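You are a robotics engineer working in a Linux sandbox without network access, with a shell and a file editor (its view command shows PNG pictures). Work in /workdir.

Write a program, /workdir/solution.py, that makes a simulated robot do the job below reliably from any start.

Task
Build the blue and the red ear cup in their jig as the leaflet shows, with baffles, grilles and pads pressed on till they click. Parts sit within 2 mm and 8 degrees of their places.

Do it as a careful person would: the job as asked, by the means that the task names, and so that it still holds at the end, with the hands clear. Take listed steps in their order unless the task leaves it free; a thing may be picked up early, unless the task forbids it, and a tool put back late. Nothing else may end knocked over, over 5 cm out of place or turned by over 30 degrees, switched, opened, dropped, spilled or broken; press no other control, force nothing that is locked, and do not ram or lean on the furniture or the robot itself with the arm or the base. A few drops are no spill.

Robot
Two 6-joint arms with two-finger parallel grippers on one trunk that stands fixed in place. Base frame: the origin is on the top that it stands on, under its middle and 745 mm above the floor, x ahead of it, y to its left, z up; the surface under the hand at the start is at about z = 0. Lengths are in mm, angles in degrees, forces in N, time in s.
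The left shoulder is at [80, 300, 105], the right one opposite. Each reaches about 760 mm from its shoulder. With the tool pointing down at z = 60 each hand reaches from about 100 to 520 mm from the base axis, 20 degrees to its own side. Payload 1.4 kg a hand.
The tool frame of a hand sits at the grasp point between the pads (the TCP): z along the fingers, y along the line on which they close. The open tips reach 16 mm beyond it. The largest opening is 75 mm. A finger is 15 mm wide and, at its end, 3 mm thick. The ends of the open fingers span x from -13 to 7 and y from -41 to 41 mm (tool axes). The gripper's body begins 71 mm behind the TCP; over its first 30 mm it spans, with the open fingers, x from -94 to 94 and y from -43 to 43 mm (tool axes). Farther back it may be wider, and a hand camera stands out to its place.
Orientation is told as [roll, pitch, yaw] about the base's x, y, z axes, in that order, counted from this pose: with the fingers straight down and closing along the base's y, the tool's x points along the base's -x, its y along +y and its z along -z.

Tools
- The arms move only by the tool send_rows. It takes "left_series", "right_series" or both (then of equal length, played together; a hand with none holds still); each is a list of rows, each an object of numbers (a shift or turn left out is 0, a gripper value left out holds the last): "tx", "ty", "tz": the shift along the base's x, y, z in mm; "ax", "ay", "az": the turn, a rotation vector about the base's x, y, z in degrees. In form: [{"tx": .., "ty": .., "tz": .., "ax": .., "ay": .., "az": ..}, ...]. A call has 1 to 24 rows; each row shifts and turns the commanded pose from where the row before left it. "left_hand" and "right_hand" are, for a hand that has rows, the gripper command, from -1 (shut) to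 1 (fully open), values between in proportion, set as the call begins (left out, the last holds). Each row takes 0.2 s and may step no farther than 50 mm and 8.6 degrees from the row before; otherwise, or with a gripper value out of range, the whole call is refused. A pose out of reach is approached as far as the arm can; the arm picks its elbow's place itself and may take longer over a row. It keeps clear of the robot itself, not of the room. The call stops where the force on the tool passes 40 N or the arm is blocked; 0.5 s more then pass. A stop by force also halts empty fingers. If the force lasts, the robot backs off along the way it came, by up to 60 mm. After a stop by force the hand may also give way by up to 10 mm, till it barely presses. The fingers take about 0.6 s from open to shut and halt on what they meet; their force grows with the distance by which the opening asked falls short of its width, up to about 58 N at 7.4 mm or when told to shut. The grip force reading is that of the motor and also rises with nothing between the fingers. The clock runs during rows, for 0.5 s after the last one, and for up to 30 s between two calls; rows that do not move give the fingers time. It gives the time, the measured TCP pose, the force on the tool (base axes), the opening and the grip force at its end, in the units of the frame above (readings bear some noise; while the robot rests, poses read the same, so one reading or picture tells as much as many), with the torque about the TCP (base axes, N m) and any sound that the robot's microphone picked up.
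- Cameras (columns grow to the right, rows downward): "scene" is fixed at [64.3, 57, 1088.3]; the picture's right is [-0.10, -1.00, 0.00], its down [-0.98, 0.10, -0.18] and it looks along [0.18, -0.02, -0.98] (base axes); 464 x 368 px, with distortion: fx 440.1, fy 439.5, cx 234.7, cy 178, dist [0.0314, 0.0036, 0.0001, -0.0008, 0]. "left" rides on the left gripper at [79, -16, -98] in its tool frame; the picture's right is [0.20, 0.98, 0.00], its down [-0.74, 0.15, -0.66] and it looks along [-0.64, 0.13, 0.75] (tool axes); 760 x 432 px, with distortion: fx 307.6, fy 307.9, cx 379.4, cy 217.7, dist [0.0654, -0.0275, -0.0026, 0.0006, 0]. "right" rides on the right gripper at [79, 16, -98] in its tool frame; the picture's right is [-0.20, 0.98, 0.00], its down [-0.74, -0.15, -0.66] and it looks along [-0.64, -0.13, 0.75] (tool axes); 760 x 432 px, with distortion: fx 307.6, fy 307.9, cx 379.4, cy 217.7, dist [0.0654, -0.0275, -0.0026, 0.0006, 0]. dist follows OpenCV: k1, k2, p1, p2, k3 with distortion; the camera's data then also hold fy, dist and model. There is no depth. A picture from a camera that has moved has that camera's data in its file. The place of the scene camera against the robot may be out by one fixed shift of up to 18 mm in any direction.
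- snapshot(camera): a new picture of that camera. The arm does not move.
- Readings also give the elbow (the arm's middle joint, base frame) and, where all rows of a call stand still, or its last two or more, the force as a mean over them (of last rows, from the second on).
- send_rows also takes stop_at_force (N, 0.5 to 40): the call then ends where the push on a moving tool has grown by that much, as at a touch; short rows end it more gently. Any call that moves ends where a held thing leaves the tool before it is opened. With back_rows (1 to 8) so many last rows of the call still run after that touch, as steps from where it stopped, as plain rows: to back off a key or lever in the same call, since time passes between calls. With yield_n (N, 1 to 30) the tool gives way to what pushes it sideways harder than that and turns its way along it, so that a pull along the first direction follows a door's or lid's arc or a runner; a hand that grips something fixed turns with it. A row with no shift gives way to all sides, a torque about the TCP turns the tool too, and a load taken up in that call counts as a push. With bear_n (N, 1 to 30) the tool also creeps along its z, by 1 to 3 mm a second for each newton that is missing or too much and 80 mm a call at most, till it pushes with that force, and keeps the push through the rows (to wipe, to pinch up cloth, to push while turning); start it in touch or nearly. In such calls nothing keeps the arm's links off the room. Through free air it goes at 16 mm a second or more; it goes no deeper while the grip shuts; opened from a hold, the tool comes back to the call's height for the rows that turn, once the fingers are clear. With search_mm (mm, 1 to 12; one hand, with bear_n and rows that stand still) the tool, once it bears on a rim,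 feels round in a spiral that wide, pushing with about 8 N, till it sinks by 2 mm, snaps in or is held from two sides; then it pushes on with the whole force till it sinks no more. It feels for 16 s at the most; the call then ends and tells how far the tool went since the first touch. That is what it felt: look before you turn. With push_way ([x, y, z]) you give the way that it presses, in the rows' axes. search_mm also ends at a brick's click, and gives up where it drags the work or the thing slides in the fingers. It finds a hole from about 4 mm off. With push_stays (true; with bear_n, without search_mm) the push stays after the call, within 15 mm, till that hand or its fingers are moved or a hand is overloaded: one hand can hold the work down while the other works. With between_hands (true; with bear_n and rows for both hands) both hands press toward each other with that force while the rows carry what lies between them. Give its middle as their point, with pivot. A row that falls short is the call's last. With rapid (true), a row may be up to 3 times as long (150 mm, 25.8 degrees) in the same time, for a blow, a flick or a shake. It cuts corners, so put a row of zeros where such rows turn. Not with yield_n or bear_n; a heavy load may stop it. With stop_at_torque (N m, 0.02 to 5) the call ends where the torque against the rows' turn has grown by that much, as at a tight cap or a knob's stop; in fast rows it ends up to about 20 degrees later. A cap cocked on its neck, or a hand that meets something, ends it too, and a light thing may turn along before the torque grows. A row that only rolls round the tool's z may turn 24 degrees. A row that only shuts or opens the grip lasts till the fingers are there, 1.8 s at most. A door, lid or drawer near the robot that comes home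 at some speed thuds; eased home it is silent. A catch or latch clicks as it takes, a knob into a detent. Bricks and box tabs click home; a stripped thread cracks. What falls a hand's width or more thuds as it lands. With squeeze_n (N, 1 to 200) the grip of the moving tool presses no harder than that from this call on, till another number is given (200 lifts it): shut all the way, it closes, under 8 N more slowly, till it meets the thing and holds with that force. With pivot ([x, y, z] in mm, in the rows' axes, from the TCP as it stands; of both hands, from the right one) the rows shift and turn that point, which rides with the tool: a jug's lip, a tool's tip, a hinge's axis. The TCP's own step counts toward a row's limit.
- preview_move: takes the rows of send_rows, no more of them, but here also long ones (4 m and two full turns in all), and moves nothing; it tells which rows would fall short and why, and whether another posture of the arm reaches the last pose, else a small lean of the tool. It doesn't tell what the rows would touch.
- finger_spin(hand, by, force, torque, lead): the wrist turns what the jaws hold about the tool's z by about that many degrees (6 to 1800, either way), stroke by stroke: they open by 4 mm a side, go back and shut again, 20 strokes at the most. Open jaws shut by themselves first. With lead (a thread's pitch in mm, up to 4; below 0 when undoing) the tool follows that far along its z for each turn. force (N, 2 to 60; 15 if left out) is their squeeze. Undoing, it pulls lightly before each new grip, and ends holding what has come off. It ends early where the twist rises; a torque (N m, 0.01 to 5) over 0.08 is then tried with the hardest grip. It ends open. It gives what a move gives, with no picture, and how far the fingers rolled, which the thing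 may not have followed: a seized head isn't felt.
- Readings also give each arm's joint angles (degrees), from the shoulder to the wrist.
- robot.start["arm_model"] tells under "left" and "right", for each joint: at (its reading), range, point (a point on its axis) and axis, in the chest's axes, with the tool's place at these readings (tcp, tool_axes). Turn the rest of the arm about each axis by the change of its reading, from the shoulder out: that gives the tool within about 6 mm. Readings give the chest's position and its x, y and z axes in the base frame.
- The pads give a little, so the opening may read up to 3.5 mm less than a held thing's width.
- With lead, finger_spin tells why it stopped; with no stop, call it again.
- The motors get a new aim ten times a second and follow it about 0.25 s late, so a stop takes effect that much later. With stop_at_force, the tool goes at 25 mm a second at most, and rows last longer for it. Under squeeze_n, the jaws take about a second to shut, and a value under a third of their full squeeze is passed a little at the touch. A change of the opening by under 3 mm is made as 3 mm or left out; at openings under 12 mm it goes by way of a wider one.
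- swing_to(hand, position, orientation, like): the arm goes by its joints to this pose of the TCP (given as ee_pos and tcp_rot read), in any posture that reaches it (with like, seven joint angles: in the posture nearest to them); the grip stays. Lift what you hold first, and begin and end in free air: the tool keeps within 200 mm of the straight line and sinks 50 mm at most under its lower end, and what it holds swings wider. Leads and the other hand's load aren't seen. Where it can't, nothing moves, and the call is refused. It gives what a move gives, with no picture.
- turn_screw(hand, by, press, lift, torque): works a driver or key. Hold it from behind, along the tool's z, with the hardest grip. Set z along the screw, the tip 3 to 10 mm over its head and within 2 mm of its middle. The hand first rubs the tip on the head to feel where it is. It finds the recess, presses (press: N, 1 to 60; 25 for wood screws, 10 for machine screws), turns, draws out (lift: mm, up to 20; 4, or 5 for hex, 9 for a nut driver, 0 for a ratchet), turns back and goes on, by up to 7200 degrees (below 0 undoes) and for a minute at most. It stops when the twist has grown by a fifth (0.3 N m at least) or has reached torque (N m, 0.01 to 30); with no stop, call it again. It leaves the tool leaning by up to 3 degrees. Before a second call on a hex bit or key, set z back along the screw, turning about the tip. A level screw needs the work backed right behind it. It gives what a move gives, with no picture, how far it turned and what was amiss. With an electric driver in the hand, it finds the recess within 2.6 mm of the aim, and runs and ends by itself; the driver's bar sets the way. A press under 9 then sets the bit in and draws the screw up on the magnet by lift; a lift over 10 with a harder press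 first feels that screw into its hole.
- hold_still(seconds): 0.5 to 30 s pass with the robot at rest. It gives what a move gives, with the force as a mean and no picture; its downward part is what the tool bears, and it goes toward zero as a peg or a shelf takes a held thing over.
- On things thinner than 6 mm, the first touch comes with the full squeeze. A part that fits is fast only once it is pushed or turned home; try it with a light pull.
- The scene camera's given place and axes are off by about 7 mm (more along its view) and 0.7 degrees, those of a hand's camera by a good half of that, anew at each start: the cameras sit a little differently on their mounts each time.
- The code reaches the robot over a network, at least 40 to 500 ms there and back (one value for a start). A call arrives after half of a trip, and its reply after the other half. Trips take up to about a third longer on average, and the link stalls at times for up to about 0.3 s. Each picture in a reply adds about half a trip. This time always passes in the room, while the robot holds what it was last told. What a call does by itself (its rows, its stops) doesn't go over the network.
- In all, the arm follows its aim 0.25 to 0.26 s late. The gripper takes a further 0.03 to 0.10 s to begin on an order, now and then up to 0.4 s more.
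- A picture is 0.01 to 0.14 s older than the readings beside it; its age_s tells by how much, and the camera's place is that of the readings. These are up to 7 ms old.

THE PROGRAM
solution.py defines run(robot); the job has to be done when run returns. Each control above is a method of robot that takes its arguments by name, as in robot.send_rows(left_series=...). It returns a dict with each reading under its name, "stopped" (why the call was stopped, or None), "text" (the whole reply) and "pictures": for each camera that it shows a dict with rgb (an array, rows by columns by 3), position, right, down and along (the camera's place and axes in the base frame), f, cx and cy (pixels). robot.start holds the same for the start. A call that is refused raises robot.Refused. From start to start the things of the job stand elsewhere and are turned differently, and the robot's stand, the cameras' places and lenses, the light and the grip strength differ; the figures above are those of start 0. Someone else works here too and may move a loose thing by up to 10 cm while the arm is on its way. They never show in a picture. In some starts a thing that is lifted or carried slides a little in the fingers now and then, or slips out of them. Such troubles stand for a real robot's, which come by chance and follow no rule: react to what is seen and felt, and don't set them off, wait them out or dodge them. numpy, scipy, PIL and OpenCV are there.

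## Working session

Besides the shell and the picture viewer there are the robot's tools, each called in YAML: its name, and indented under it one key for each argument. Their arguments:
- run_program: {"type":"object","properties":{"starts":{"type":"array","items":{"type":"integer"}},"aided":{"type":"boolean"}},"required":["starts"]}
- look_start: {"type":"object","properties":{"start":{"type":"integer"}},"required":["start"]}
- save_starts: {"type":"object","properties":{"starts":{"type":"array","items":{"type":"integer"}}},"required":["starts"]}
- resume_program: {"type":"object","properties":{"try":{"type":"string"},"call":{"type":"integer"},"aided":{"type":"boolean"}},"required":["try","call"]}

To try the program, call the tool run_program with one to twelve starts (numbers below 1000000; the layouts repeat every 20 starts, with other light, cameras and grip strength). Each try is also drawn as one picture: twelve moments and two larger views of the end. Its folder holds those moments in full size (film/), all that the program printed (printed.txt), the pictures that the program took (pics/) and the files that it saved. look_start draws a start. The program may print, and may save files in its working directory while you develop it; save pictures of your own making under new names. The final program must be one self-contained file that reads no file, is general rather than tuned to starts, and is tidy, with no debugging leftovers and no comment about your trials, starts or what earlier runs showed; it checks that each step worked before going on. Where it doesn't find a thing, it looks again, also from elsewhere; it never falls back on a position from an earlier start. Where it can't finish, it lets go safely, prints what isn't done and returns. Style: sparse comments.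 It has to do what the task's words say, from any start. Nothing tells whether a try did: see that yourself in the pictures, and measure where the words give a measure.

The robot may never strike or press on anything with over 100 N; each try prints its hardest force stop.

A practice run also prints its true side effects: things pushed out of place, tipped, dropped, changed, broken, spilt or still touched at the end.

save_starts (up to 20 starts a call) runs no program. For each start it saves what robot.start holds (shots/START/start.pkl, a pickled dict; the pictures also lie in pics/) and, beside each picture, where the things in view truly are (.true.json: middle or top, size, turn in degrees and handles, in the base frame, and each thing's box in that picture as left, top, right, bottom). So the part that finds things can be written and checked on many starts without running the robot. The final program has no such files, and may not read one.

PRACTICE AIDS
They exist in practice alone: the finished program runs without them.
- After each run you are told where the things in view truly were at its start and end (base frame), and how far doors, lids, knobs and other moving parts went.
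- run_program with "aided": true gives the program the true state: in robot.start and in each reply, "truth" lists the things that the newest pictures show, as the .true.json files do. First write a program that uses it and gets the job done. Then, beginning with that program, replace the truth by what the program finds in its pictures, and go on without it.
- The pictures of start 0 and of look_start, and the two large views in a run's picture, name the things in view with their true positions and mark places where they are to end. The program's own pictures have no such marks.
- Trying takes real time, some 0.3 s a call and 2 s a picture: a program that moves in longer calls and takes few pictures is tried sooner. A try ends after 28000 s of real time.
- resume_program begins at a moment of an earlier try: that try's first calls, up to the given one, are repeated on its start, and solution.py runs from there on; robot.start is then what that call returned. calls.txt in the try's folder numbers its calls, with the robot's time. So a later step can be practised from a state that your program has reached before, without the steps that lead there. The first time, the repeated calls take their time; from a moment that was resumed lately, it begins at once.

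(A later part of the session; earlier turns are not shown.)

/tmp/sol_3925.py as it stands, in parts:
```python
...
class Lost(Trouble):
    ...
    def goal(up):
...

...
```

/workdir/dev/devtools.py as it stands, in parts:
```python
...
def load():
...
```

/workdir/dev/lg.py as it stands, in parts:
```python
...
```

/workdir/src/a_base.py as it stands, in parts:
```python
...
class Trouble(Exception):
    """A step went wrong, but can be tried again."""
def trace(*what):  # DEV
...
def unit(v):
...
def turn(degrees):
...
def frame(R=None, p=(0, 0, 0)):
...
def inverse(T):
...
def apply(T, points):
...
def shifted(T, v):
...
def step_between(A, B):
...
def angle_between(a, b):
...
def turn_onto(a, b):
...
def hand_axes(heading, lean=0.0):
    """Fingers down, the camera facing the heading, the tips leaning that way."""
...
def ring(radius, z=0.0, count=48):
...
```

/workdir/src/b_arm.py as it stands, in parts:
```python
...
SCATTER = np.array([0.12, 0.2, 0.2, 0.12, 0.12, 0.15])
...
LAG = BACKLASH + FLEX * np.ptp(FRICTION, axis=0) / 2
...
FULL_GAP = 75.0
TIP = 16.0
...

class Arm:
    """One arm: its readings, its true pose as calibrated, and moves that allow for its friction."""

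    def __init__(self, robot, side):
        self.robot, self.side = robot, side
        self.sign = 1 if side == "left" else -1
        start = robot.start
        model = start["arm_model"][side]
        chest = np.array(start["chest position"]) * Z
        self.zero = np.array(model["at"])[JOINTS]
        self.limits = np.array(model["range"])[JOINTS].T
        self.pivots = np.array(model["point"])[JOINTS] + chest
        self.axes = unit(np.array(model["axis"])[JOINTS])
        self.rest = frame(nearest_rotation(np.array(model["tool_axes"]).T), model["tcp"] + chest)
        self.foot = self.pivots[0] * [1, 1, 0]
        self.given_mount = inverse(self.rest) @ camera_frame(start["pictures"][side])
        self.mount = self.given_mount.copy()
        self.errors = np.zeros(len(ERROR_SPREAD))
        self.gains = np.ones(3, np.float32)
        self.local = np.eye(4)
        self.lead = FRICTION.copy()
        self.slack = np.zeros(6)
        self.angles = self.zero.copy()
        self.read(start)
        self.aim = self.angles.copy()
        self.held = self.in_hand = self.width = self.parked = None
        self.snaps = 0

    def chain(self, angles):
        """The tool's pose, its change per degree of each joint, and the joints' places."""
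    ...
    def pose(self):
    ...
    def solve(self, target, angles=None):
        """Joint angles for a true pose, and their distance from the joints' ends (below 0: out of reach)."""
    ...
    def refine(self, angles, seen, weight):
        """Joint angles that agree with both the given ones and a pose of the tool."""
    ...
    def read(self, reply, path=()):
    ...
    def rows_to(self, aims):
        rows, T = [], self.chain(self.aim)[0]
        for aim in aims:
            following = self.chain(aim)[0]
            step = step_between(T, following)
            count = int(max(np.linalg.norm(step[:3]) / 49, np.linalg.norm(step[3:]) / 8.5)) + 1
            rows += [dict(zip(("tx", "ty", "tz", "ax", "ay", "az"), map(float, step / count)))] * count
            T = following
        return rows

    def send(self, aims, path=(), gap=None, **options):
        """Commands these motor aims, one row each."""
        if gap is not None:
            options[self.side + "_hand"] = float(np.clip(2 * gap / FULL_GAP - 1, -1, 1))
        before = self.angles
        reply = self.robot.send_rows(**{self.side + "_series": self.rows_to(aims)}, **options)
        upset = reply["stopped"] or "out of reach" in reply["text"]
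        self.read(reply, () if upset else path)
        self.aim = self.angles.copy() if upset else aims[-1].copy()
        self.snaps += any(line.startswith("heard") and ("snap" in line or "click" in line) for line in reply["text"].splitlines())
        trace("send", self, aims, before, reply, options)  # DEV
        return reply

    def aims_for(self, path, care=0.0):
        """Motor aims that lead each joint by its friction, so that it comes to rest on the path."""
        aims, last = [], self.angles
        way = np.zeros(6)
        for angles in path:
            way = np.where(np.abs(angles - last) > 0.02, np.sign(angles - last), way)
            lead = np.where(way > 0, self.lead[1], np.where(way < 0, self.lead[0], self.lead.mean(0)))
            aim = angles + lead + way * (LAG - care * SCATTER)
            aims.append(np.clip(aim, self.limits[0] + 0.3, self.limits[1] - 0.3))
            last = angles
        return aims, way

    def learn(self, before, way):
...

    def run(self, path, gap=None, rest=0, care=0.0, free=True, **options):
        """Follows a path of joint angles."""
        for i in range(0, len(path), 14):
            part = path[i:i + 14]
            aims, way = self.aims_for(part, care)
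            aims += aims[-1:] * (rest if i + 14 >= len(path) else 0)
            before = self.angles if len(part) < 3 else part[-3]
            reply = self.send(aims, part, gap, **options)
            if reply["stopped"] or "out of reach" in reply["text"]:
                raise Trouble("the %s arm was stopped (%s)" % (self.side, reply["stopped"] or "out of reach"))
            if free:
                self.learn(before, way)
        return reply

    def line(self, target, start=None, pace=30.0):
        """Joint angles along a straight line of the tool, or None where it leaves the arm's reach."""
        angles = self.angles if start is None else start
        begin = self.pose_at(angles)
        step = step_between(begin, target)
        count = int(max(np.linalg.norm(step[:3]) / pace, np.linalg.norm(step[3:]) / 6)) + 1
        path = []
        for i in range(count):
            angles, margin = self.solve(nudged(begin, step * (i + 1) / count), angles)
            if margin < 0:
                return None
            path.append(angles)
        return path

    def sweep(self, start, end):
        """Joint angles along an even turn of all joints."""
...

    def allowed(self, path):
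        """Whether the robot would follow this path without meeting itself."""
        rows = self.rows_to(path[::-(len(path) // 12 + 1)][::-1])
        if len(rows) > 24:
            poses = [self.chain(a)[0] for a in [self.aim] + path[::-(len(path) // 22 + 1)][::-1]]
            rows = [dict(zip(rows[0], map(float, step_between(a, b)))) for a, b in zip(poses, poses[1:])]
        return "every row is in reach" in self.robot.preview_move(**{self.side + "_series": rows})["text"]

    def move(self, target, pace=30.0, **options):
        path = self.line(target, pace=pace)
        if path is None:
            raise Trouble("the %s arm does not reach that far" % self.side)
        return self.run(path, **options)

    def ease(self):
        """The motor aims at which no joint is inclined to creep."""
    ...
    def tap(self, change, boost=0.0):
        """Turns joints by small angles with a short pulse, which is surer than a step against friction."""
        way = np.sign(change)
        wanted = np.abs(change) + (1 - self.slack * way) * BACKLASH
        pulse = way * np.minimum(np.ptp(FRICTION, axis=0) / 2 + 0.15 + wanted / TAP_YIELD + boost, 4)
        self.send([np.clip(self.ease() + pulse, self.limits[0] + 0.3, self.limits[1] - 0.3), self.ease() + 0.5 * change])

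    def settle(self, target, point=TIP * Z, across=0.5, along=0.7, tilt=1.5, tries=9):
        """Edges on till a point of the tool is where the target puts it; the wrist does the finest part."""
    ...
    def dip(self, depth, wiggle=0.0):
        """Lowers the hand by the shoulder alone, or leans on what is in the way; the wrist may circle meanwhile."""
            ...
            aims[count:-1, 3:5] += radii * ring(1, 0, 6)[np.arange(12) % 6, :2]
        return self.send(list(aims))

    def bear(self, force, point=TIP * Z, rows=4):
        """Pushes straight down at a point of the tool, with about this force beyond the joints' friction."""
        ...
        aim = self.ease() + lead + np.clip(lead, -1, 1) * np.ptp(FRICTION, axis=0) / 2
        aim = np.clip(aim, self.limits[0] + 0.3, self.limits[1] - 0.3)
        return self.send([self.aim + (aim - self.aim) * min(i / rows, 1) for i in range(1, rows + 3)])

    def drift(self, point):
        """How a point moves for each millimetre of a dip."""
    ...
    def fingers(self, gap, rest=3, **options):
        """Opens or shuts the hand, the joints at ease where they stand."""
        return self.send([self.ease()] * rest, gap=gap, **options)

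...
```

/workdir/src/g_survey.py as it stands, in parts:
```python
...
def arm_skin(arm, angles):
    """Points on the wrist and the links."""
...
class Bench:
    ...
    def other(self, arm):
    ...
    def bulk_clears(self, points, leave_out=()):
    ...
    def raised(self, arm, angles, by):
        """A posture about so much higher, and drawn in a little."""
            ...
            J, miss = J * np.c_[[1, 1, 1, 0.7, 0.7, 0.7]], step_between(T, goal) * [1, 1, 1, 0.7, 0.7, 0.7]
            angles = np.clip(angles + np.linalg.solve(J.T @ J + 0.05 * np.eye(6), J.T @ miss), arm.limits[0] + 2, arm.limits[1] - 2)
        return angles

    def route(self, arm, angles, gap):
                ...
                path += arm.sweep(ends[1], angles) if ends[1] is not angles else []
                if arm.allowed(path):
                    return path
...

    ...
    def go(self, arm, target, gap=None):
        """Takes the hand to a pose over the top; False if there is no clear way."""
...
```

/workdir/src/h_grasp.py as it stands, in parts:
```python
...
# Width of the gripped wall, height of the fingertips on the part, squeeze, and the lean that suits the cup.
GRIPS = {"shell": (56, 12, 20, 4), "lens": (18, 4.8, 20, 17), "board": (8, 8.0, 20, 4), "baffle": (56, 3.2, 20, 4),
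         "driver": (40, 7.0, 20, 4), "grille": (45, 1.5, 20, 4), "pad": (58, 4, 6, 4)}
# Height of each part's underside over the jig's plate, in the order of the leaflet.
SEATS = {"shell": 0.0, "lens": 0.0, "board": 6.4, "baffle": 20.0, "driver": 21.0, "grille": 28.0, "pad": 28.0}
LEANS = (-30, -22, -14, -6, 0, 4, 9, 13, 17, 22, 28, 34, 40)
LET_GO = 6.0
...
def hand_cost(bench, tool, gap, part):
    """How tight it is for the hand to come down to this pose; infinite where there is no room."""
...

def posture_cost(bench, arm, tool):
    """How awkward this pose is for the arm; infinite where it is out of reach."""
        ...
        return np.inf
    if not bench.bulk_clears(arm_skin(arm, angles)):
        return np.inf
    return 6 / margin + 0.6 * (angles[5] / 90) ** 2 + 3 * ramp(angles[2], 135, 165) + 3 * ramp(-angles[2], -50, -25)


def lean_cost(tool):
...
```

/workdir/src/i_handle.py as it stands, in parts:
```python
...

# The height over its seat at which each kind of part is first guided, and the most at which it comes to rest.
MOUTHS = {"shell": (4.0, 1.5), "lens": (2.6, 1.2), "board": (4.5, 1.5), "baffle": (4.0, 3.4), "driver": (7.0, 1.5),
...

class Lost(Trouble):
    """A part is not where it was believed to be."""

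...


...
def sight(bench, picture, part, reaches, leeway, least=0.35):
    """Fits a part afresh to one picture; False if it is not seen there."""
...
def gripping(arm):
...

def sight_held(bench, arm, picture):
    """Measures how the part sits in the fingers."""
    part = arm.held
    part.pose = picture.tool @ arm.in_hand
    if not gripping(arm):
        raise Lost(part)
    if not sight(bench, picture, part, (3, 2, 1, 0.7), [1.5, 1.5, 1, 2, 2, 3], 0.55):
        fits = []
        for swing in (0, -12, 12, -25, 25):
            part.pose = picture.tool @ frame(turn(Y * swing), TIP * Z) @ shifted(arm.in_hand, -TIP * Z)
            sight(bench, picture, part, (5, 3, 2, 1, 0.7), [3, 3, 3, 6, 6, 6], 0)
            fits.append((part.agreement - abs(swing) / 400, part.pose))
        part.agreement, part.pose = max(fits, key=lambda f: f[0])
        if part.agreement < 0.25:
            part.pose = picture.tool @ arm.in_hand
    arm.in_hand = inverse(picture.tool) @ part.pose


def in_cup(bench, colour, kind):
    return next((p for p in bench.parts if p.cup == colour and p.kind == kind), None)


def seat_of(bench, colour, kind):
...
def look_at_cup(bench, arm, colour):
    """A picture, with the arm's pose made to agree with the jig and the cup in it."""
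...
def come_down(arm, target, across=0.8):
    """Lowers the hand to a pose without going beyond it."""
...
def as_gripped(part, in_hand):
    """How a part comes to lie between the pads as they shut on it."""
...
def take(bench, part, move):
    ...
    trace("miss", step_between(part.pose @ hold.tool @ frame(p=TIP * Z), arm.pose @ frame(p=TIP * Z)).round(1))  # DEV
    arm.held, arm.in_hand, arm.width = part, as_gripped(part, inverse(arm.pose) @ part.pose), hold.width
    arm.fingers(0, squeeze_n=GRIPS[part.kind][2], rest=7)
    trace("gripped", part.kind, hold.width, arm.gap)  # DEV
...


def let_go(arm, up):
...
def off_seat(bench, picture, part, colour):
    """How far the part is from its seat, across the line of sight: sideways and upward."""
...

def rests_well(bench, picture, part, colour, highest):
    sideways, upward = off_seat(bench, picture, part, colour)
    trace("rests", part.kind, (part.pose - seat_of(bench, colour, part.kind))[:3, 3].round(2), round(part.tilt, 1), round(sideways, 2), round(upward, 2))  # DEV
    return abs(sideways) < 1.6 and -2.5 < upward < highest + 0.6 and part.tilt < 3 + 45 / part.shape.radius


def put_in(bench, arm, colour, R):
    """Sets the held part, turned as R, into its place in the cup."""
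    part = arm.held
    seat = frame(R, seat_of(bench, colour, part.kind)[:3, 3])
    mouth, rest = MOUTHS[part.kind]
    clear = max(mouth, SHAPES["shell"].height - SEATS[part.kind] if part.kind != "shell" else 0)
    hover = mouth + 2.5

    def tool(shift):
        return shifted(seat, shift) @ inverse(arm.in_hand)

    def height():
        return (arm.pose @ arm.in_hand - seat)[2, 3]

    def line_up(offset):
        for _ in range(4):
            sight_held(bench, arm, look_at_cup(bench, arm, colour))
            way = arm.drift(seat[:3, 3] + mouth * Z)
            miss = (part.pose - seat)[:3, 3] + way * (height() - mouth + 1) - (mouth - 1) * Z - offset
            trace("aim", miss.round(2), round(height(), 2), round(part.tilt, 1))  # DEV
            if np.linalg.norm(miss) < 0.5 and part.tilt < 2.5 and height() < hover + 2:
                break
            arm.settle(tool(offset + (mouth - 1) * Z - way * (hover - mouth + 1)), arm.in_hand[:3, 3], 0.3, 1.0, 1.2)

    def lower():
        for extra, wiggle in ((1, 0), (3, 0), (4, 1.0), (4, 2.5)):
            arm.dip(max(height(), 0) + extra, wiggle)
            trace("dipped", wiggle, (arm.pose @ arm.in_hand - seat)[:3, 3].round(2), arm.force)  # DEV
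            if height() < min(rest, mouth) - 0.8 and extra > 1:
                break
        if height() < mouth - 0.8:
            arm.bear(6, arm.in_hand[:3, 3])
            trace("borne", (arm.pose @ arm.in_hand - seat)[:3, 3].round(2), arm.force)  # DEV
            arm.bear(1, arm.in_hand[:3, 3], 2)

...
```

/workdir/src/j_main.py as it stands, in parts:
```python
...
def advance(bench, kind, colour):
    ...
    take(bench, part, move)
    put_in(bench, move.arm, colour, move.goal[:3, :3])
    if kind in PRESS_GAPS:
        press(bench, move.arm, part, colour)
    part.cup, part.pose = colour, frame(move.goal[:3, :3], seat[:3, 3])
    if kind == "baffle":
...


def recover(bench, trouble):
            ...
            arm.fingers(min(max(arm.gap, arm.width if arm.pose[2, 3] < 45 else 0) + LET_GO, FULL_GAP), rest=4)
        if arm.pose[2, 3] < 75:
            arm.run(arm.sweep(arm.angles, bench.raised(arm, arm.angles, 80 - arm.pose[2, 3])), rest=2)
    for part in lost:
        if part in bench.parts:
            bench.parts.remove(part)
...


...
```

View /tmp/v.png

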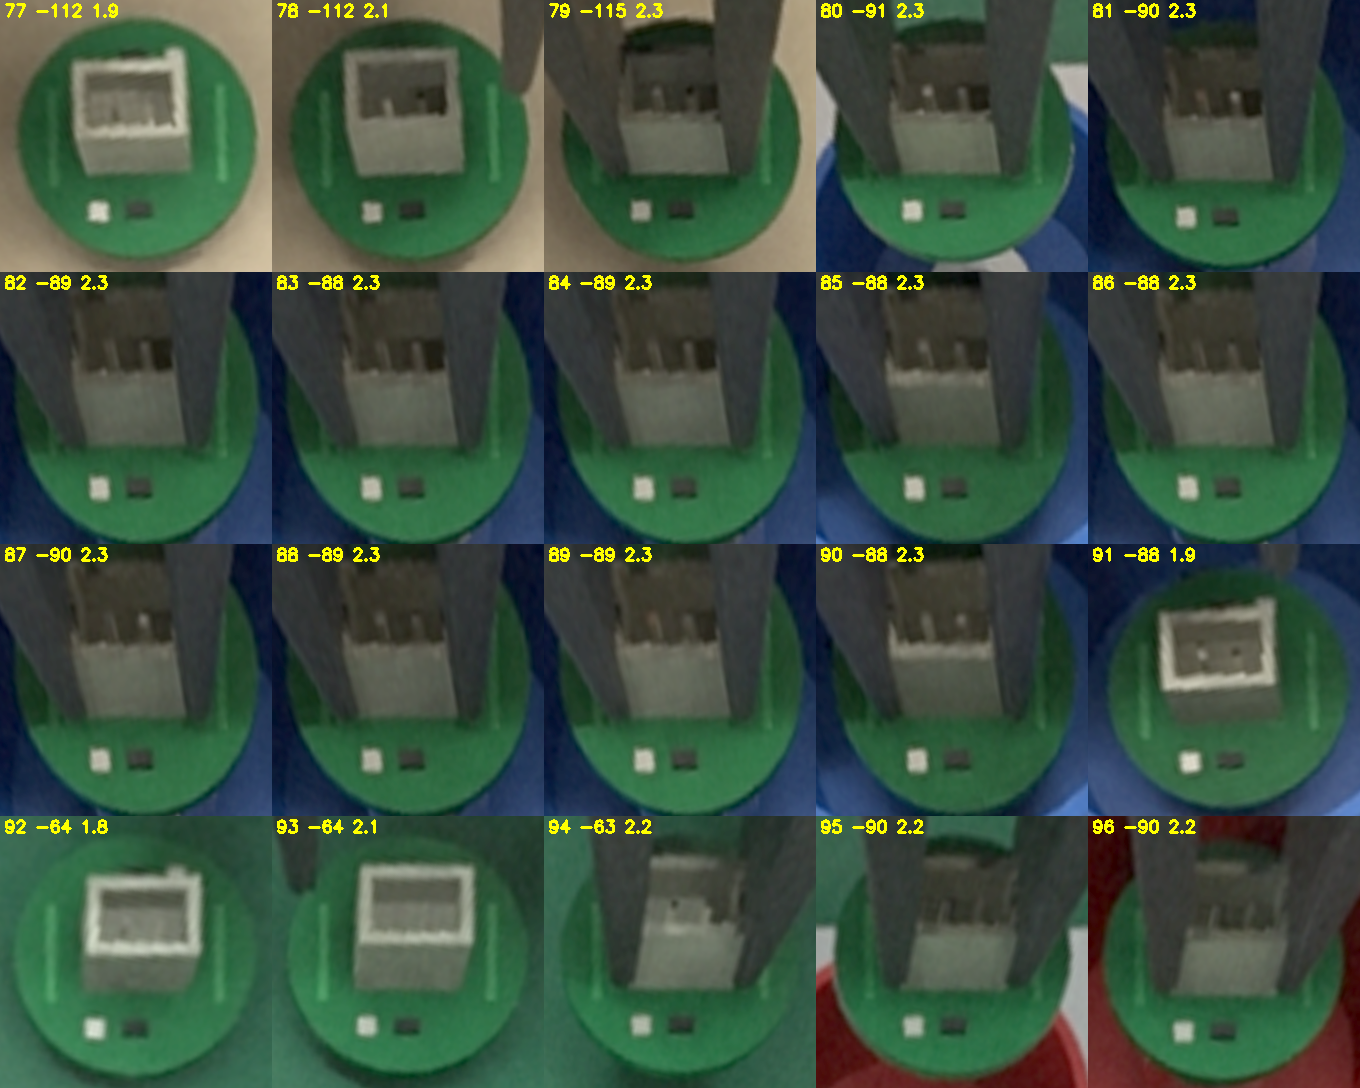

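```bash
cd /workdir; python3 dev/lg.py 018_start21 -k 'rests|plan|TROUBLE|press' -n 80 -w 150; python3 dev/lg.py 018_start21 -f 'plan driver' -n 45 -w 150; cat dev/shapefit.py
```

```text
plan shell blue [114. 130. 12.] 1.6 ('left', (285), 4)
rests shell [0.13 0.64 1.57] 0.3 -0.59 1.27
rests shell [0.41 0.5 1.42] 0.0 -0.65 1.32
plan shell red [286. -312. 18.] 1.6 ('right', (0), 4)
rests shell [-0.66 -0.55 1.56] 1.1 0.32 1.09
rests shell [-0.24 -0.45 1.2] 0.4 0.32 0.84
plan lens blue [507. 292. 6.] 4.0 ('left', (0), 17)
rests lens [-0.08 -0.26 0.46] 1.2 0.18 0.82
rests lens [-0.28 -0.03 -0.17] 0.8 0.18 -0.22
plan lens red [390. 47. 5.] 4.1 ('left', (285), 17)
rests lens [0.4 -1.21 -0.6] 7.0 0.16 -0.77
rests lens [0.42 -1.16 -0.39] 7.8 0.14 -0.86
plan board blue [325. 166. 14.] 2.8 ('left', 270, 4)
rests board [-0.93 0.55 -0.45] 10.5 -0.27 1.59
rests board [1.33 0.98 -1.02] 2.6 -0.22 0.29
rests board [0.95 1.08 -0.76] 2.5 -0.46 0.4
plan board red [396. -129. 8.] 2.7 ('right', 270, 4)
rests board [0.28 -0.17 1.13] 5.2 -0.48 2.92
rests board [-1.68 -0.3 1.3] 16.3 -1.06 3.39
rests board [-1.12 0.15 1.08] 16.8 -1.81 3.86
rests board [1.3 0.07 0.49] 7.8 -1.94 4.03
rests board [-0.32 -0.28 2.84] 13.1 -2.17 5.21
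rests board [-0.15 -0.77 3.06] 15.2 -2.23 6.49
TROUBLE a board does not go into the red cup
plan board red [202. -43. 9.] 2.6 ('right', 270, 4)
rests board [-0.17 0.28 0.64] 3.7 -0.54 1.39
rests board [-0.4 0.44 0.51] 4.3 -0.4 1.36
plan baffle blue [399. 260. 17.] 1.6 ('left', (0), 4)
rests baffle [-0.29 1.08 2.03] 1.4 -0.5 0.59
rests baffle [-0.27 1.17 1.6] 1.6 -0.58 -0.26
press 5 [0.2 -0.7 2.4 -0.4 0. 0.5] [1.6 -1.3 9.8]
press 10 [-0. -1.3 1.8 -0.5 0.2 0.5] [2.9 -3.7 17.]
press 15 [-0.3 -1.6 0.6 -0.6 0.1 0.5] [-0.1 -1.4 21.4]
rests baffle [-0.17 0.96 0.66] 1.0 -0.55 -1.07
plan baffle red [399. -430. 18.] 1.6 ('right', (330), 4)
rests baffle [-0.8 -0.4 2.12] 0.2 0.09 1.01
rests baffle [-0.1 0.62 1.96] 1.6 -0.63 1.86
press 5 [0.3 -0.2 2.7 -0.2 0.7 -0.9] [0.1 0.8 8.8]
press 10 [0.3 -0.1 2.9 -0.2 0.6 -0.9] [1.5 0.9 16.1]
press 15 [-0.2 -0.5 2. -0.2 0.7 -0.9] [-0.6 1. 22.7]
rests baffle [0.44 0.68 0.24] 1.2 -0.55 1.12
plan driver blue [201. 27. 5.] 1.6 ('left', (300), 4)
rests driver [0.37 -0.04 2.22] 1.0 -0.16 2.85
rests driver [0.36 -0.39 1.7] 1.8 0.14 2.91
rests driver [-0.38 0.41 3.44] 9.3 0.21 5.14
rests driver [0.07 -0.11 2.2] 4.7 0.27 3.77
rests driver [-0.28 0.15 2.88] 6.2 0.35 4.33
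rests driver [-0.4 -0.33 2.64] 6.0 0.8 4.45
TROUBLE a driver does not go into the blue cup
plan driver blue [357. 377. 5.] 1.6 ('left', (300), 4)
rests driver [0.67 -0.47 -0.03] 0.4 -0.1 0.96
rests driver [0.54 -0.27 -0.01] 0.6 -0.12 0.74
plan driver red [500. -406. 6.] 1.9 ('right', (315), 4)
TROUBLE a driver is not where it was
plan driver red [501. -462. 6.] 2.0 ('right', (345), 9)
rests driver [0.84 0.47 2.34] 1.9 -0.11 3.83
rests driver [0.81 0.32 2.31] 4.1 -0.11 4.33
rests driver [0.74 0.19 2.41] 5.5 -0.08 4.79
rests driver [2.25 0.56 3.69] 2.1 -0.17 6.67
rests driver [0.44 0.01 2.56] 7.2 -0.15 5.32
rests driver [0.36 -0.15 3.22] 8.6 -0.13 6.5
TROUBLE a driver does not go into the red cup
plan driver red [199. -40. 5.] 1.6 ('right', (345), 4)
rests driver [0.74 0.21 2.02] 2.9 0.05 3.85
rests driver [2.33 0.97 4.61] 2.1 -0.26 8.02
rests driver [2.73 0.42 4.62] 2.6 0.01 9.56
rests driver [-0.08 -0.6 4.15] 11.8 -0.17 8.5
rests driver [-0.64 -0.32 4.54] 15.2 -0.93 10.42
rests driver [0.62 -0.45 5.13] 17.3 -0.72 19.55
TROUBLE the right arm does not reach that far
plan driver red [199. -39. 4.] 1.7 ('right', (322.79), 4)
rests driver [-1.55 -0.77 7.21] 5.1 -0.21 5.97
rests driver [-1.43 -0.92 7.24] 8.5 -0.25 7.01
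rests driver [-2.13 -0.93 7.87] 14.0 -0.5 8.33
rests driver [-2.33 -0.86 8.72] 18.4 -0.9 10.58
rests driver [-2.68 -0.58 9.64] 25.5 -1.6 14.9
rests driver [-1.72 -0.49 10.26] 29.4 -2.41 21.96
TROUBLE the right arm does not reach that far
TROUBLE a driver is not where it was
plan driver red [181. -39. 5.] 1.6 ('right', (60), 4)
plan driver blue [201. 27. 5.] 1.6 ('left', (300), 4)
 sight driver pic 154 agr 0.77 at [201.7 24.2 5.3] tilt 0.4 moved [0.6 -2.3 0.] TRUE [201.0, 23.0, 6.0] t0 y61.0
 sight driver pic 155 agr 0.69 at [201.9 23.9 5.3] tilt 0.4 moved [0.3 -0.3 0.] TRUE [201.0, 23.0, 6.0] t0 y61.0
miss [0.1 -0.3 0.3 0.3 0.2 -0.4]
gripped driver 40 38.3
 sight driver pic 156 agr 0.56 at [203.4 22.6 27.1] tilt 0.5 moved [0.4 -0.1 0.2] TRUE [202.0, 22.0, 28.0] t0 y62.0
anchor 133 0.72 [0.14 -0.48 -0.11 -0.19 -0.07 0.07]
 sight shell pic 157 agr 0.54 at [296.6 -31.1 22.2] tilt 0.0 moved [0. 0.7 0.2] TRUE [297.0, -32.0, 20.0] t0 y-43.0
 sight driver pic 157 agr 0.69 at [297.4 -31.4 66.9] tilt 0.2 moved [-0.2 0.2 0.1] TRUE [297.0, -31.0, 67.0] t0 y67.0
anchor 134 0.72 [-0.46 -1.42 0.16 0.04 -0.06 -0.15]
 sight shell pic 158 agr 0.71 at [296.6 -31.1 22.1] tilt 0.0 moved [-0. 0.7 0.1] TRUE [297.0, -32.0, 20.0] t0 y-43.0
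 sight driver pic 158 agr 0.55 at [297.2 -31.3 46.4] tilt 0.4 moved [0.1 -0.1 -0.1] TRUE [297.0, -31.0, 47.0] t0 y68.0
aim [0.13 1.25 -0.] 11.63 0.4
anchor 133 0.7 [0.46 -0.11 -0.48 0.02 -0.1 0.09]
 sight shell pic 159 agr 0.76 at [296.7 -31.1 22.2] tilt 0.0 moved [0.1 0.7 0.2] TRUE [297.0, -32.0, 20.0] t0 y-43.0
 sight driver pic 159 agr 0.58 at [296.6 -32.9 45.8] tilt 0.3 moved [0. -0. -0.] TRUE [296.0, -33.0, 46.0] t0 y69.0
aim [-0.45 -0.39 -0.] 11.07 0.3
anchor 136 0.73 [-0.32 -1.07 -0.14 0.04 0.06 -0.03]
 sight shell pic 160 agr 0.70 at [296.6 -31.1 22.2] tilt 0.0 moved [0. 0.7 0.2] TRUE [297.0, -32.0, 20.0] t0 y-43.0
 sight driver pic 160 agr 0.57 at [297.1 -32.4 45.7] tilt 0.5 moved [0.1 -0.1 -0.1] TRUE [297.0, -32.0, 46.0] t0 y69.0
aim [0.12 0.09 -0.] 10.91 0.5
dipped 0 [-0.03 -0.16 5.01] [-1.5 2.9 0.6]
dipped 0 [-0.2 0.2 2.58] [-3.3 5.1 0.7]
dipped 1.0 [-0.44 0.17 2.25] [-5.3 7.7 0.7]
dipped 2.5 [-0.32 0.09 2.12] [-3.4 5.1 1.8]
borne [-0.37 -0.22 2.27] [0.4 -1.9 10.3]
anchor 132 0.7 [-0.08 -1.09 -0.21 -0.2 -0.05 -0.01]
 sight shell pic 161 agr 0.79 at [296.3 -31.1 22.4] tilt 0.0 moved [-0.3 0.7 0.4] TRUE [296.0, -32.0, 20.0] t0 y-44.0
 sight driver pic 161 agr 0.56 at [297. -31.9 37.] tilt 1.0 moved [0.1 -0.2 -0.] TRUE [296.0, -32.0, 38.0] t1 y69.0
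rests driver [0.37 -0.04 2.22] 1.0 -0.16 2.85
anchor 136 0.71 [0.18 -0.13 -0.45 0.15 -0.09 -0.03]
 sight shell pic 162 agr 0.72 at [296.3 -31.3 22.2] tilt 0.0 moved [-0.3 0.6 0.2] TRUE [296.0, -32.0, 20.0] t0 y-44.0
 sight driver pic 162 agr 0.55 at [297.5 -32.4 46.4] tilt 1.2 moved [0. 0.1 -0.1] TRUE [297.0, -32.0, 47.0] t1 y69.0
 sight driver pic 162 agr 0.53 at [297.5 -32.4 46.4] tilt 1.2 moved [0. 0.1 -0.1] TRUE [297.0, -32.0, 47.0] t1 y69.0
 sight driver pic 162 agr 0.51 at [297.8 -32.8 45.4] tilt 2.0 moved [-0.4 0.8 -1.1] TRUE [297.0, -32.0, 47.0] t1 y69.0
 sight driver pic 162 agr 0.42 at [298. -32.7 47.] tilt 6.3 moved [1.1 -1.1 0.2] TRUE [297.0, -32.0, 47.0] t1 y69.0
 sight driver pic 162 agr 0.16 at [299.5 -34.4 46.8] tilt 23.6 moved [1.5 -1.1 0.2] TRUE [297.0, -32.0, 47.0] t1 y69.0
 sight driver pic 162 agr 0.11 at [295.6 -31.1 45.9] tilt 24.6 moved [-1.4 0.6 -1.] TRUE [297.0, -32.0, 47.0] t1 y69.0
aim [0.38 0.23 0.] 11.67 1.2
anchor 128 0.74 [0.63 -0.79 -0.06 0.02 0.06 0.01]
 sight shell pic 163 agr 0.72 at [296.3 -31.1 22.1] tilt 0.0 moved [-0.3 0.7 0.1] TRUE [296.0, -32.0, 20.0] t0 y-44.0
 sight driver pic 163 agr 0.57 at [296.5 -32.1 43.8] tilt 1.5 moved [0. -0. -0.] TRUE [296.0, -32.0, 45.0] t1 y69.0
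aim [-0.4 0.28 0.] 9.1 1.5
dipped 0 [-0.75 0.22 5.74] [-3. 4.4 1.5]
dipped 0 [0.21 0.18 1.91] [-2.6 5. 0.5]
"""joint refinement of a profile and the poses"""
import sys; sys.path.insert(0,'/workdir/dev')
import devtools as D, numpy as np, pickle, glob, cv2
np.set_printoptions(precision=2,suppress=True,linewidth=200)
m=D.load(); kind=sys.argv[1]; S=m.SHAPES[kind]
views=[]
for run in ['014_start21']+sys.argv[2:]:
    d=D.unpickle(run)
    for k,p,pose in d.get('shots',[]):
        if k==kind and k!='board':
            best=max((m.Part(k,'blue',m.shifted(pose,v)).fit([p],(5,3,2,1,1),[8,8,8,3,3,3],slack=.01) for v in np.r_[np.eye(3)*4,-np.eye(3)*4]),key=lambda q:q.agreement)
            print('shot',p.index,round(best.agreement,2),m.step_between(pose,best.pose)); views.append([p,best,3.])
    for i,k,c,s,ag in d['sights']:
        if k==kind and ag>.3: p=d['pics'][i]; views.append([p,m.Part(k,c,p.pose@s),1.])
nshow=len(views)
for f in sorted(glob.glob('/tmp/marks_*.pkl')):
    b,parts,res,P=pickle.load(open(f,'rb'))
    L=[(P[i],m.Part(kind,parts[ip].colour,P[i].pose@s)) for ip,i,sh,s in res if parts[ip].kind==kind and sh>.35]
    L=sorted(L,key=lambda a:-a[0].scale_at(a[1].middle))[:7]
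    views+=[[p,q,.5] for p,q in L]; del b,P
import re
src=open('/workdir/src/e_parts.py').read()
prof=[]; orig=m.Shape.__init__
def grab(self,profile,block=None): self.profile=profile; orig(self,profile,block)
m.Shape.__init__=grab
ns=dict(m.__dict__); exec(src[src.index('SHAPES = {'):src.index('class Part:')],ns); S=ns['SHAPES'][kind]
C0=S.corners.copy(); n=len(C0)
sig=np.full((n,2),1.0); sig[C0[:,0]==0,0]=1e-3; sig[C0[:,0]==C0[:,0].max(),0]=.03; sig[C0[:,1]==0,1]=1e-2; sig[C0[:,1]==C0[:,1].max(),1]=.05
for it in range(4):
    A=np.diag(1/sig.ravel()**2); b=-A@(S.corners-C0).ravel(); ag=[]
    for i in range(n):
        j=(i+1)%n
        for c in(0,1):
            if C0[i,c]==C0[j,c]:
                v=np.zeros(2*n); v[2*i+c]=30; v[2*j+c]=-30; A+=np.outer(v,v); b-=v*(v@S.corners.ravel())
    for p,q,w in views:
        q.shape=S; q.fit([p],(1.5,1),[4,4,2,1,1,3] if w<3 else [4,4,4,2,2,2],slack=.01); ag.append(q.agreement)
        f=q.match(p,q.pose,max(1.6,(1.8-.3*it)*p.scale_at(q.middle)))
        if len(f)<20: continue
        pts,sl,miss,ql=f[:,:3],f[:,3:6],f[:,6],f[:,7]
        rz=np.c_[np.hypot(*pts[:,:2].T),pts[:,2]]; off=rz[:,None]-S.corners
        al=np.clip((off*S.faces).sum(-1)/(S.faces**2).sum(-1),0,1); dd=np.linalg.norm(off-al[...,None]*S.faces,axis=-1); k=dd.argmin(1); t=al[np.arange(len(k)),k]; ok=dd.min(1)<.05
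        g=np.c_[(sl[:,:2]*m.unit(pts[:,:2])).sum(1),sl[:,2]]*ok[:,None]; Js=np.zeros((len(k),n,2))
        Js[np.arange(len(k)),k]+=g*(1-t)[:,None]; Js[np.arange(len(k)),(k+1)%n]+=g*t[:,None]; Js=Js.reshape(len(k),-1)
        Jp=np.c_[sl,np.radians(np.cross(pts,sl))]; W=w*ql/(1+(miss/(1.6-.25*it))**2)**2/.6**2
        H=Jp.T@(Jp*W[:,None])+np.diag(1/np.array([4,4,2,1,1,3.])**2); B=Js.T@(Jp*W[:,None]); Hi=np.linalg.inv(H)
        A+=Js.T@(Js*W[:,None])-B@Hi@B.T; b-=Js.T@(W*miss)-B@Hi@(Jp.T@(W*miss))
    C=S.corners+np.linalg.solve(A,b).reshape(-1,2); C[:,0]=np.maximum(C[:,0],0)*(C0[:,0]>0); sd=np.sqrt(np.diag(np.linalg.inv(A))).reshape(-1,2)
    S=m.Shape([(c[0],c[1])+tuple(p[2:]) for c,p in zip(C,S.profile)],S.block); print(it,len(views),np.mean(ag).round(3))
for c0,c,s in zip(C0,C,sd): print(c0,'->',c,'+-',s)
ims=[]
for p,q,w in (views[:nshow]+views[nshow::7])[:8]: q.shape=S; ims.append(D.overlay(m,p,q,330,gamma=.6))
D.sheet(ims,8,f'/tmp/sf_{kind}.png')
```

```bash
cd /workdir; python3 - <<'E'
import re
def sub(f,a,b,n=1):
    s=open(f).read(); assert s.count(a)>=1,(f,a); open(f,'w').write(s.replace(a,b) if n==0 else s.replace(a,b,n))
f='src/b_arm.py'
s=open(f).read()
i=s.index('    def send(self'); j=s.index('    def aims_for')
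s=s[:i]+'''    def within_limits(self, angles, margin=0.3):
        return np.clip(angles, self.limits[0] + margin, self.limits[1] - margin)

    def send(self, aims, path=(), gap=None, **options):
        """Commands these motor aims, one row each; tells why they were not reached, if so."""
        if gap is not None:
            options[self.side + "_hand"] = float(np.clip(2 * gap / FULL_GAP - 1, -1, 1))
        before = self.angles  # DEV
        aims = self.within_limits(np.array(aims))
        rows, upset = self.rows_to(aims), None
        while rows and not upset:
            reply = self.robot.send_rows(**{self.side + "_series": rows[:24]}, **options)
            rows, upset = rows[24:], reply["stopped"] or ("out of reach" if "out of reach" in reply["text"] else None)
            self.snaps += any(line.startswith("heard") and ("snap" in line or "click" in line) for line in reply["text"].splitlines())
        self.read(reply, () if upset else path)
        self.aim = self.angles.copy() if upset else aims[-1]
        trace("send", self, aims, before, reply, options)  # DEV
        if upset and not reply["stopped"]:
            self.regain(reply)
        return upset

    def regain(self, reply):
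        """Makes the commanded pose known again after the arm fell short of it."""
        side, here = self.side, self.chain(self.angles)[0]
        outward = unit((here[:3, 3] - self.foot) * [1, 1, 0])
        for shift in (0 * Z, 4 * Z, 8 * Z + 4 * outward, 8 * Z - 4 * outward, 30 * Z):
            try:
                swung = self.robot.swing_to(hand=side, position=list(map(float, reply[side + "_ee_pos"] + shift)),
                                            orientation=reply[side + "_tcp_rot"], like=reply[side + "_joint angles"])
            except self.robot.Refused:
                continue
            for _ in range(3):
                self.aim = self.refine(self.aim, shifted(here, shift), np.full(6, 10.0))
            self.read(swung)
            trace("regained", side, shift, (self.aim - self.angles).round(2))  # DEV
            return

'''+s[j:]
s=s.replace('''            aim = angles + lead + way * (LAG - care * SCATTER)
            aims.append(np.clip(aim, self.limits[0] + 0.3, self.limits[1] - 0.3))
''','''            aims.append(self.within_limits(angles + lead + way * (LAG - care * SCATTER)))
''')
i=s.index('    def run(self, path'); j=s.index('    def line(self')
s=s[:i]+'''    def run(self, path, gap=None, rest=0, care=0.0):
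        """Follows a path of joint angles."""
        for i in range(0, len(path), 14):
            part = path[i:i + 14]
            aims, way = self.aims_for(part, care)
            aims += aims[-1:] * (rest if i + 14 >= len(path) else 0)
            before = self.angles if len(part) < 3 else part[-3]
            upset = self.send(aims, part, gap)
            if not upset:
                self.learn(before, way)
            elif upset != "out of reach" or np.abs(self.angles - part[-1]).max() > 4:
                raise Trouble("the %s arm was stopped (%s)" % (self.side, upset))

'''+s[j:]
i=s.index('    def allowed(self'); j=s.index('    def move(self')
s=s[:i]+'''    def allowed(self, aims):
        """Whether the robot would follow these aims without meeting itself."""
        poses = [self.chain(a)[0] for a in [self.aim] + aims[::-(len(aims) // 23 + 1)][::-1]]
        rows = [row_of(step_between(a, b)) for a, b in zip(poses, poses[1:])]
        return "every row is in reach" in self.robot.preview_move(**{self.side + "_series": rows})["text"]

'''+s[j:]
s=s.replace('''[dict(zip(("tx", "ty", "tz", "ax", "ay", "az"), map(float, step / count)))] * count''','[row_of(step / count)] * count')
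s=s.replace('''

class Arm:''','''

def row_of(step):
    return dict(zip(("tx", "ty", "tz", "ax", "ay", "az"), map(float, step)))


class Arm:''')
s=s.replace('        return self.run(path, **options)','        self.run(path, **options)')
s=s.replace('self.send([np.clip(self.ease() + pulse, self.limits[0] + 0.3, self.limits[1] - 0.3), self.ease() + 0.5 * change])','self.send([self.ease() + pulse, self.ease() + 0.5 * change])')
s=s.replace('''        aim = np.clip(aim, self.limits[0] + 0.3, self.limits[1] - 0.3)
''','')
s=s.replace('return self.send(list(aims))','self.send(aims)').replace('        return self.send([self.aim + (aim','        self.send([self.aim + (aim').replace('        return self.send([self.ease()] * rest','        self.send([self.ease()] * rest')
s=s.replace('self.held = self.in_hand = self.width = self.parked = None','self.held = self.grasp = self.in_hand = self.width = self.parked = None')
open(f,'w').write(s)

f='src/g_survey.py'
sub(f,'if arm.allowed(path):','if arm.allowed(arm.aims_for(path)[0]):')
sub(f,'angles = np.clip(angles + np.linalg.solve(J.T @ J + 0.05 * np.eye(6), J.T @ miss), arm.limits[0] + 2, arm.limits[1] - 2)','angles = arm.within_limits(angles + np.linalg.solve(J.T @ J + 0.05 * np.eye(6), J.T @ miss), 2)')

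f='src/h_grasp.py'
sub(f,'''"lens": (18, 4.8, 20, 17), "board": (8, 8.0, 20, 4)''','''"lens": (18, 4.8, 30, 17), "board": (8, 8.0, 30, 4)''')
sub(f,'"driver": (40, 7.0, 20, 4)','"driver": (40, 7.0, 30, 4)')
sub(f,'''{"shell": 0.0, "lens": 0.0, "board": 6.4, "baffle": 20.0, "driver": 21.0, "grille": 28.0, "pad": 28.0}''','''{"shell": 0.8, "lens": 0.4, "board": 6.6, "baffle": 21.0, "driver": 22.0, "grille": 29.0, "pad": 29.0}''')
sub(f,'''    if not bench.bulk_clears(arm_skin(arm, angles)):
        return np.inf
''','''    if not bench.bulk_clears(arm_skin(arm, angles)) or not clear_of_robot(bench, arm, angles):
        return np.inf
''')
sub(f,'''def posture_cost(''','''def clear_of_robot(bench, arm, angles):
    """Whether the robot lets the hand have this posture, and some millimetres about it."""
    tool = arm.chain(angles)[0]
    hand = apply(tool, [[0, 0, 0], [79, 0, -104], [-94, 0, -85]])[:, :2]
    apart = [np.linalg.norm(hand - place[:2], axis=1).min() for place in (arm.foot, bench.other(arm).foot, 0 * Z)]
    if min(apart) > 150:
        return True
    if min(apart) < 70:
        return False
    above = bench.raised(arm, angles, 100)
    about = [angles + [side, 0, 0, 0, 0, 0] + arm.lead[k] * [0, 1, 1, 1, 0, 0] for side, k in ((1, 0), (-1, 1))]
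    free = arm.allowed([arm.angles + t * (above - arm.angles) for t in (0.25, 0.5, 0.75, 1)] + [angles] + about)
    trace("clear", arm.side, np.round(apart), free)  # DEV
    return free


def posture_cost(''')

f='src/i_handle.py'
s=open(f).read()
i=s.index('# The height over its seat'); j=s.index('class Lost')
s=s[:i]+'''# Heights over its seat: at which a part is first guided, at which it may be let go, and the most at which it then rests.
MOUTHS = {"shell": (4.0, 1.5, 1.0), "lens": (3.0, 1.2, 1.0), "board": (4.7, 2.2, 1.0), "baffle": (4.0, 2.6, 2.6),
          "driver": (7.0, 3.5, 1.0), "grille": (4.5, 3.0, 9.0), "pad": (7.5, 5.0, 9.0)}
# The opening of the fingers for pressing on a part.
PRESS_GAPS = {"shell": 50.5, "lens": 9, "board": 3, "baffle": 36, "driver": 26, "grille": 26, "pad": 41}
CLICKING = ("baffle", "grille", "pad")


'''+s[j:]
i=s.index('def sight_held'); j=s.index('def in_cup')
s=s[:i]+'''def sight_held(bench, arm, picture):
    """Measures how the part sits in the fingers; a large change has to show clearly."""
    part = arm.held
    part.pose = picture.tool @ arm.grasp
    if not gripping(arm):
        raise Lost(part)
    sight(bench, picture, part, (2, 1, 0.7), [1, 1, 0.6, 0.6, 0.6, 2], 0.25)
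    fits = [(max(part.agreement, 0.2) + 0.12, part.pose)]
    for swing in (0, -12, 12, -25, 25) if part.agreement < 0.5 else (0,):
        part.pose = picture.tool @ frame(turn(Y * swing), TIP * Z) @ shifted(arm.grasp, -TIP * Z)
        sight(bench, picture, part, (5, 3, 2, 1, 0.7), [3, 3, 3, 6, 6, 6], 0)
        fits.append((part.agreement - abs(swing) / 400, part.pose))
    part.pose = max(fits, key=lambda f: f[0])[1]
    arm.in_hand = inverse(picture.tool) @ part.pose
    if part.pose is not fits[0][1]:
        trace("slid", step_between(arm.grasp, arm.in_hand).round(1))  # DEV
        arm.grasp = arm.in_hand


'''+s[j:]
s=s.replace('''    arm.held, arm.in_hand, arm.width = part, as_gripped(part, inverse(arm.pose) @ part.pose), hold.width
''','''    arm.held, arm.width = part, hold.width
    arm.grasp = arm.in_hand = as_gripped(part, inverse(arm.pose) @ part.pose)
''')
i=s.index('def rests_well')
s=s[:i]+'''def rests_well(bench, picture, part, colour, highest):
    sideways, upward = off_seat(bench, picture, part, colour)
    trace("rests", part.kind, (part.pose - seat_of(bench, colour, part.kind))[:3, 3].round(2), round(part.tilt, 1), round(sideways, 2), round(upward, 2))  # DEV
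    return abs(sideways) < 1.6 and -2.5 < upward < highest + 0.6 and part.tilt < 3 + 45 / part.shape.radius


def put_in(bench, arm, colour, R):
    """Sets the held part, turned as R, into its place in the cup and lets go of it."""
    part = arm.held
    seat = frame(R, seat_of(bench, colour, part.kind)[:3, 3])
    mouth, engaged, _ = MOUTHS[part.kind]
    clear = max(mouth, SHAPES["shell"].height - SEATS[part.kind] if part.kind != "shell" else 0)
    hover = mouth + 2.5

    def tool(shift):
        return shifted(seat, shift) @ inverse(arm.in_hand)

    def height():
        return (arm.pose @ arm.in_hand - seat)[2, 3]

    def line_up(offset):
        for _ in range(4):
            sight_held(bench, arm, look_at_cup(bench, arm, colour))
            way = arm.drift(seat[:3, 3] + mouth * Z)
            miss = (part.pose - seat)[:3, 3] + way * (height() - mouth + 1) - (mouth - 1) * Z - offset
            trace("aim", miss.round(2), round(height(), 2), round(part.tilt, 1))  # DEV
            if np.linalg.norm(miss) < 0.5 and part.tilt < 2.5 and height() < hover + 2:
                break
            arm.settle(tool(offset + (mouth - 1) * Z - way * (hover - mouth + 1)), arm.in_hand[:3, 3], 0.3, 1.0, 1.2)

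    def lower():
        for extra, wiggle in ((0, 0), (2, 0), (3, 1.0), (3, 2.5)):
            arm.dip(max(height(), 0) + extra, wiggle)
            trace("dipped", wiggle, (arm.pose @ arm.in_hand - seat)[:3, 3].round(2), arm.force)  # DEV
            if height() < engaged - 0.7 * (extra == 0):
                break

    if not any(bench.go(arm, tool((clear + up) * Z)) for up in (22, 14)):
        raise Trouble("there is no clear way to the %s cup" % colour)
    sight_held(bench, arm, look_at_cup(bench, arm, colour))
    if hand_cost(bench, tool(0 * Z), arm.width + LET_GO - 2, part) + lean_cost(tool(0 * Z)) == np.inf:
        raise Trouble("a %s sits badly in the fingers" % part.kind)
    for up in ([clear + 3] if clear > hover else []) + [hover + 2]:
        arm.move(tool(up * Z), pace=6, rest=1, care=1)
        arm.settle(tool(up * Z), arm.in_hand[:3, 3], 1.0, 2.0)
    for offset in [0 * Z, 0 * Z, *ring(0.7, 0, 4)]:
        line_up(offset)
        lower()
        picture = look_at_cup(bench, arm, colour)
        sight_held(bench, arm, picture)
        if rests_well(bench, picture, part, colour, max(engaged, MOUTHS[part.kind][2]) + 0.4):
            return let_go(arm, clear + 16)
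        arm.move(shifted(arm.pose, (hover + 1 - height()) * Z), pace=3, rest=2)
    raise Trouble("a %s does not go into the %s cup" % (part.kind, colour))


def seated(bench, arm, part, colour, highest):
    """Looks whether a part that was let go rests on its seat, or no more than so much over it."""
    picture = look_at_cup(bench, arm, colour)
    part.pose = frame(turn_onto(part.pose[:3, 2], Z) @ part.pose[:3, :3], seat_of(bench, colour, part.kind)[:3, 3])
    level = part.pose
    sight(bench, picture, part, (1.5, 1, 0.7), [0.6, 0.6, 1, 0.7, 0.7, 4], 0)
    fits = [(part.agreement + 0.1, part.pose)]
    part.pose = shifted(level, 2 * Z)
    sight(bench, picture, part, (4, 2, 1, 0.7), [2, 2, 2, 6, 6, 6], 0)
    part.agreement, part.pose = max(fits + [(part.agreement, part.pose)], key=lambda f: f[0])
    if part.agreement < 0.35:
        raise Lost(part)
    return rests_well(bench, picture, part, colour, highest)


def press(bench, arm, part, colour, forces):
    """Presses on a part in the cup with growing force; True if it clicks."""
    seat = seat_of(bench, colour, part.kind)
    R = hand_axes(np.degrees(np.arctan2(-arm.pose[0, 1], arm.pose[1, 1])), 0)
    tool = frame(R, np.r_[seat[:2, 3], part.pose[2, 3] + part.shape.height] - TIP * R[:, 2])
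    arm.move(shifted(tool, max((arm.pose - tool)[2, 3], 8) * Z), pace=8, gap=PRESS_GAPS[part.kind], rest=2)
    come_down(arm, shifted(tool, 1.5 * Z))
    arm.dip(4)
    before = arm.snaps
    for force in forces:
        arm.bear(force)
        trace("press", force, step_between(tool @ frame(p=TIP * Z), arm.pose @ frame(p=TIP * Z)).round(1), arm.force)  # DEV
        if arm.snaps > before or arm.force[2] > 34:
            break
    arm.bear(0, rows=3)
    arm.move(shifted(tool, 25 * Z), pace=8, rest=2)
    return arm.snaps > before


def fit_in(bench, arm, colour, R):
    """Puts the held part into the cup and sees to it that it is home."""
    part, snaps = arm.held, arm.snaps
    put_in(bench, arm, colour, R)
    home = seated(bench, arm, part, colour, MOUTHS[part.kind][2])
    if part.kind in CLICKING and home:
        home = press(bench, arm, part, colour, (5, 10, 15, 20, 25, 30, 35)) or arm.snaps > snaps
        home = seated(bench, arm, part, colour, 1.0) and home
    elif not home and np.linalg.norm((part.pose - seat_of(bench, colour, part.kind))[:2, 3]) < 2.5 and part.tilt < 15:
        press(bench, arm, part, colour, (2,))
        home = seated(bench, arm, part, colour, MOUTHS[part.kind][2]) and part.kind not in CLICKING
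    if not home or part.kind == "board" and angle_between(part.pose[:3, 0], R[:, 0]) > 4:
        raise Trouble("a %s does not sit well in the %s cup" % (part.kind, colour))


'''
open(f,'w').write(s)

f='src/j_main.py'
sub(f,'''    put_in(bench, move.arm, colour, move.goal[:3, :3])
    if kind in PRESS_GAPS:
        press(bench, move.arm, part, colour)
''','''    fit_in(bench, move.arm, colour, move.goal[:3, :3])
''')
sub(f,'''        if arm.pose[2, 3] < 75:
            arm.run(arm.sweep(arm.angles, bench.raised(arm, arm.angles, 80 - arm.pose[2, 3])), rest=2)
''','''        if arm.pose[2, 3] < 75:
            up = 80 - arm.pose[2, 3]
            arm.run(arm.line(shifted(arm.pose, up * Z), pace=8) or arm.sweep(arm.angles, bench.raised(arm, arm.angles, up)), rest=2)
''')
E
python3 -c "
import sys; sys.path.insert(0,'dev'); import devtools as D; D.load()"
```

```text
(no output)
```

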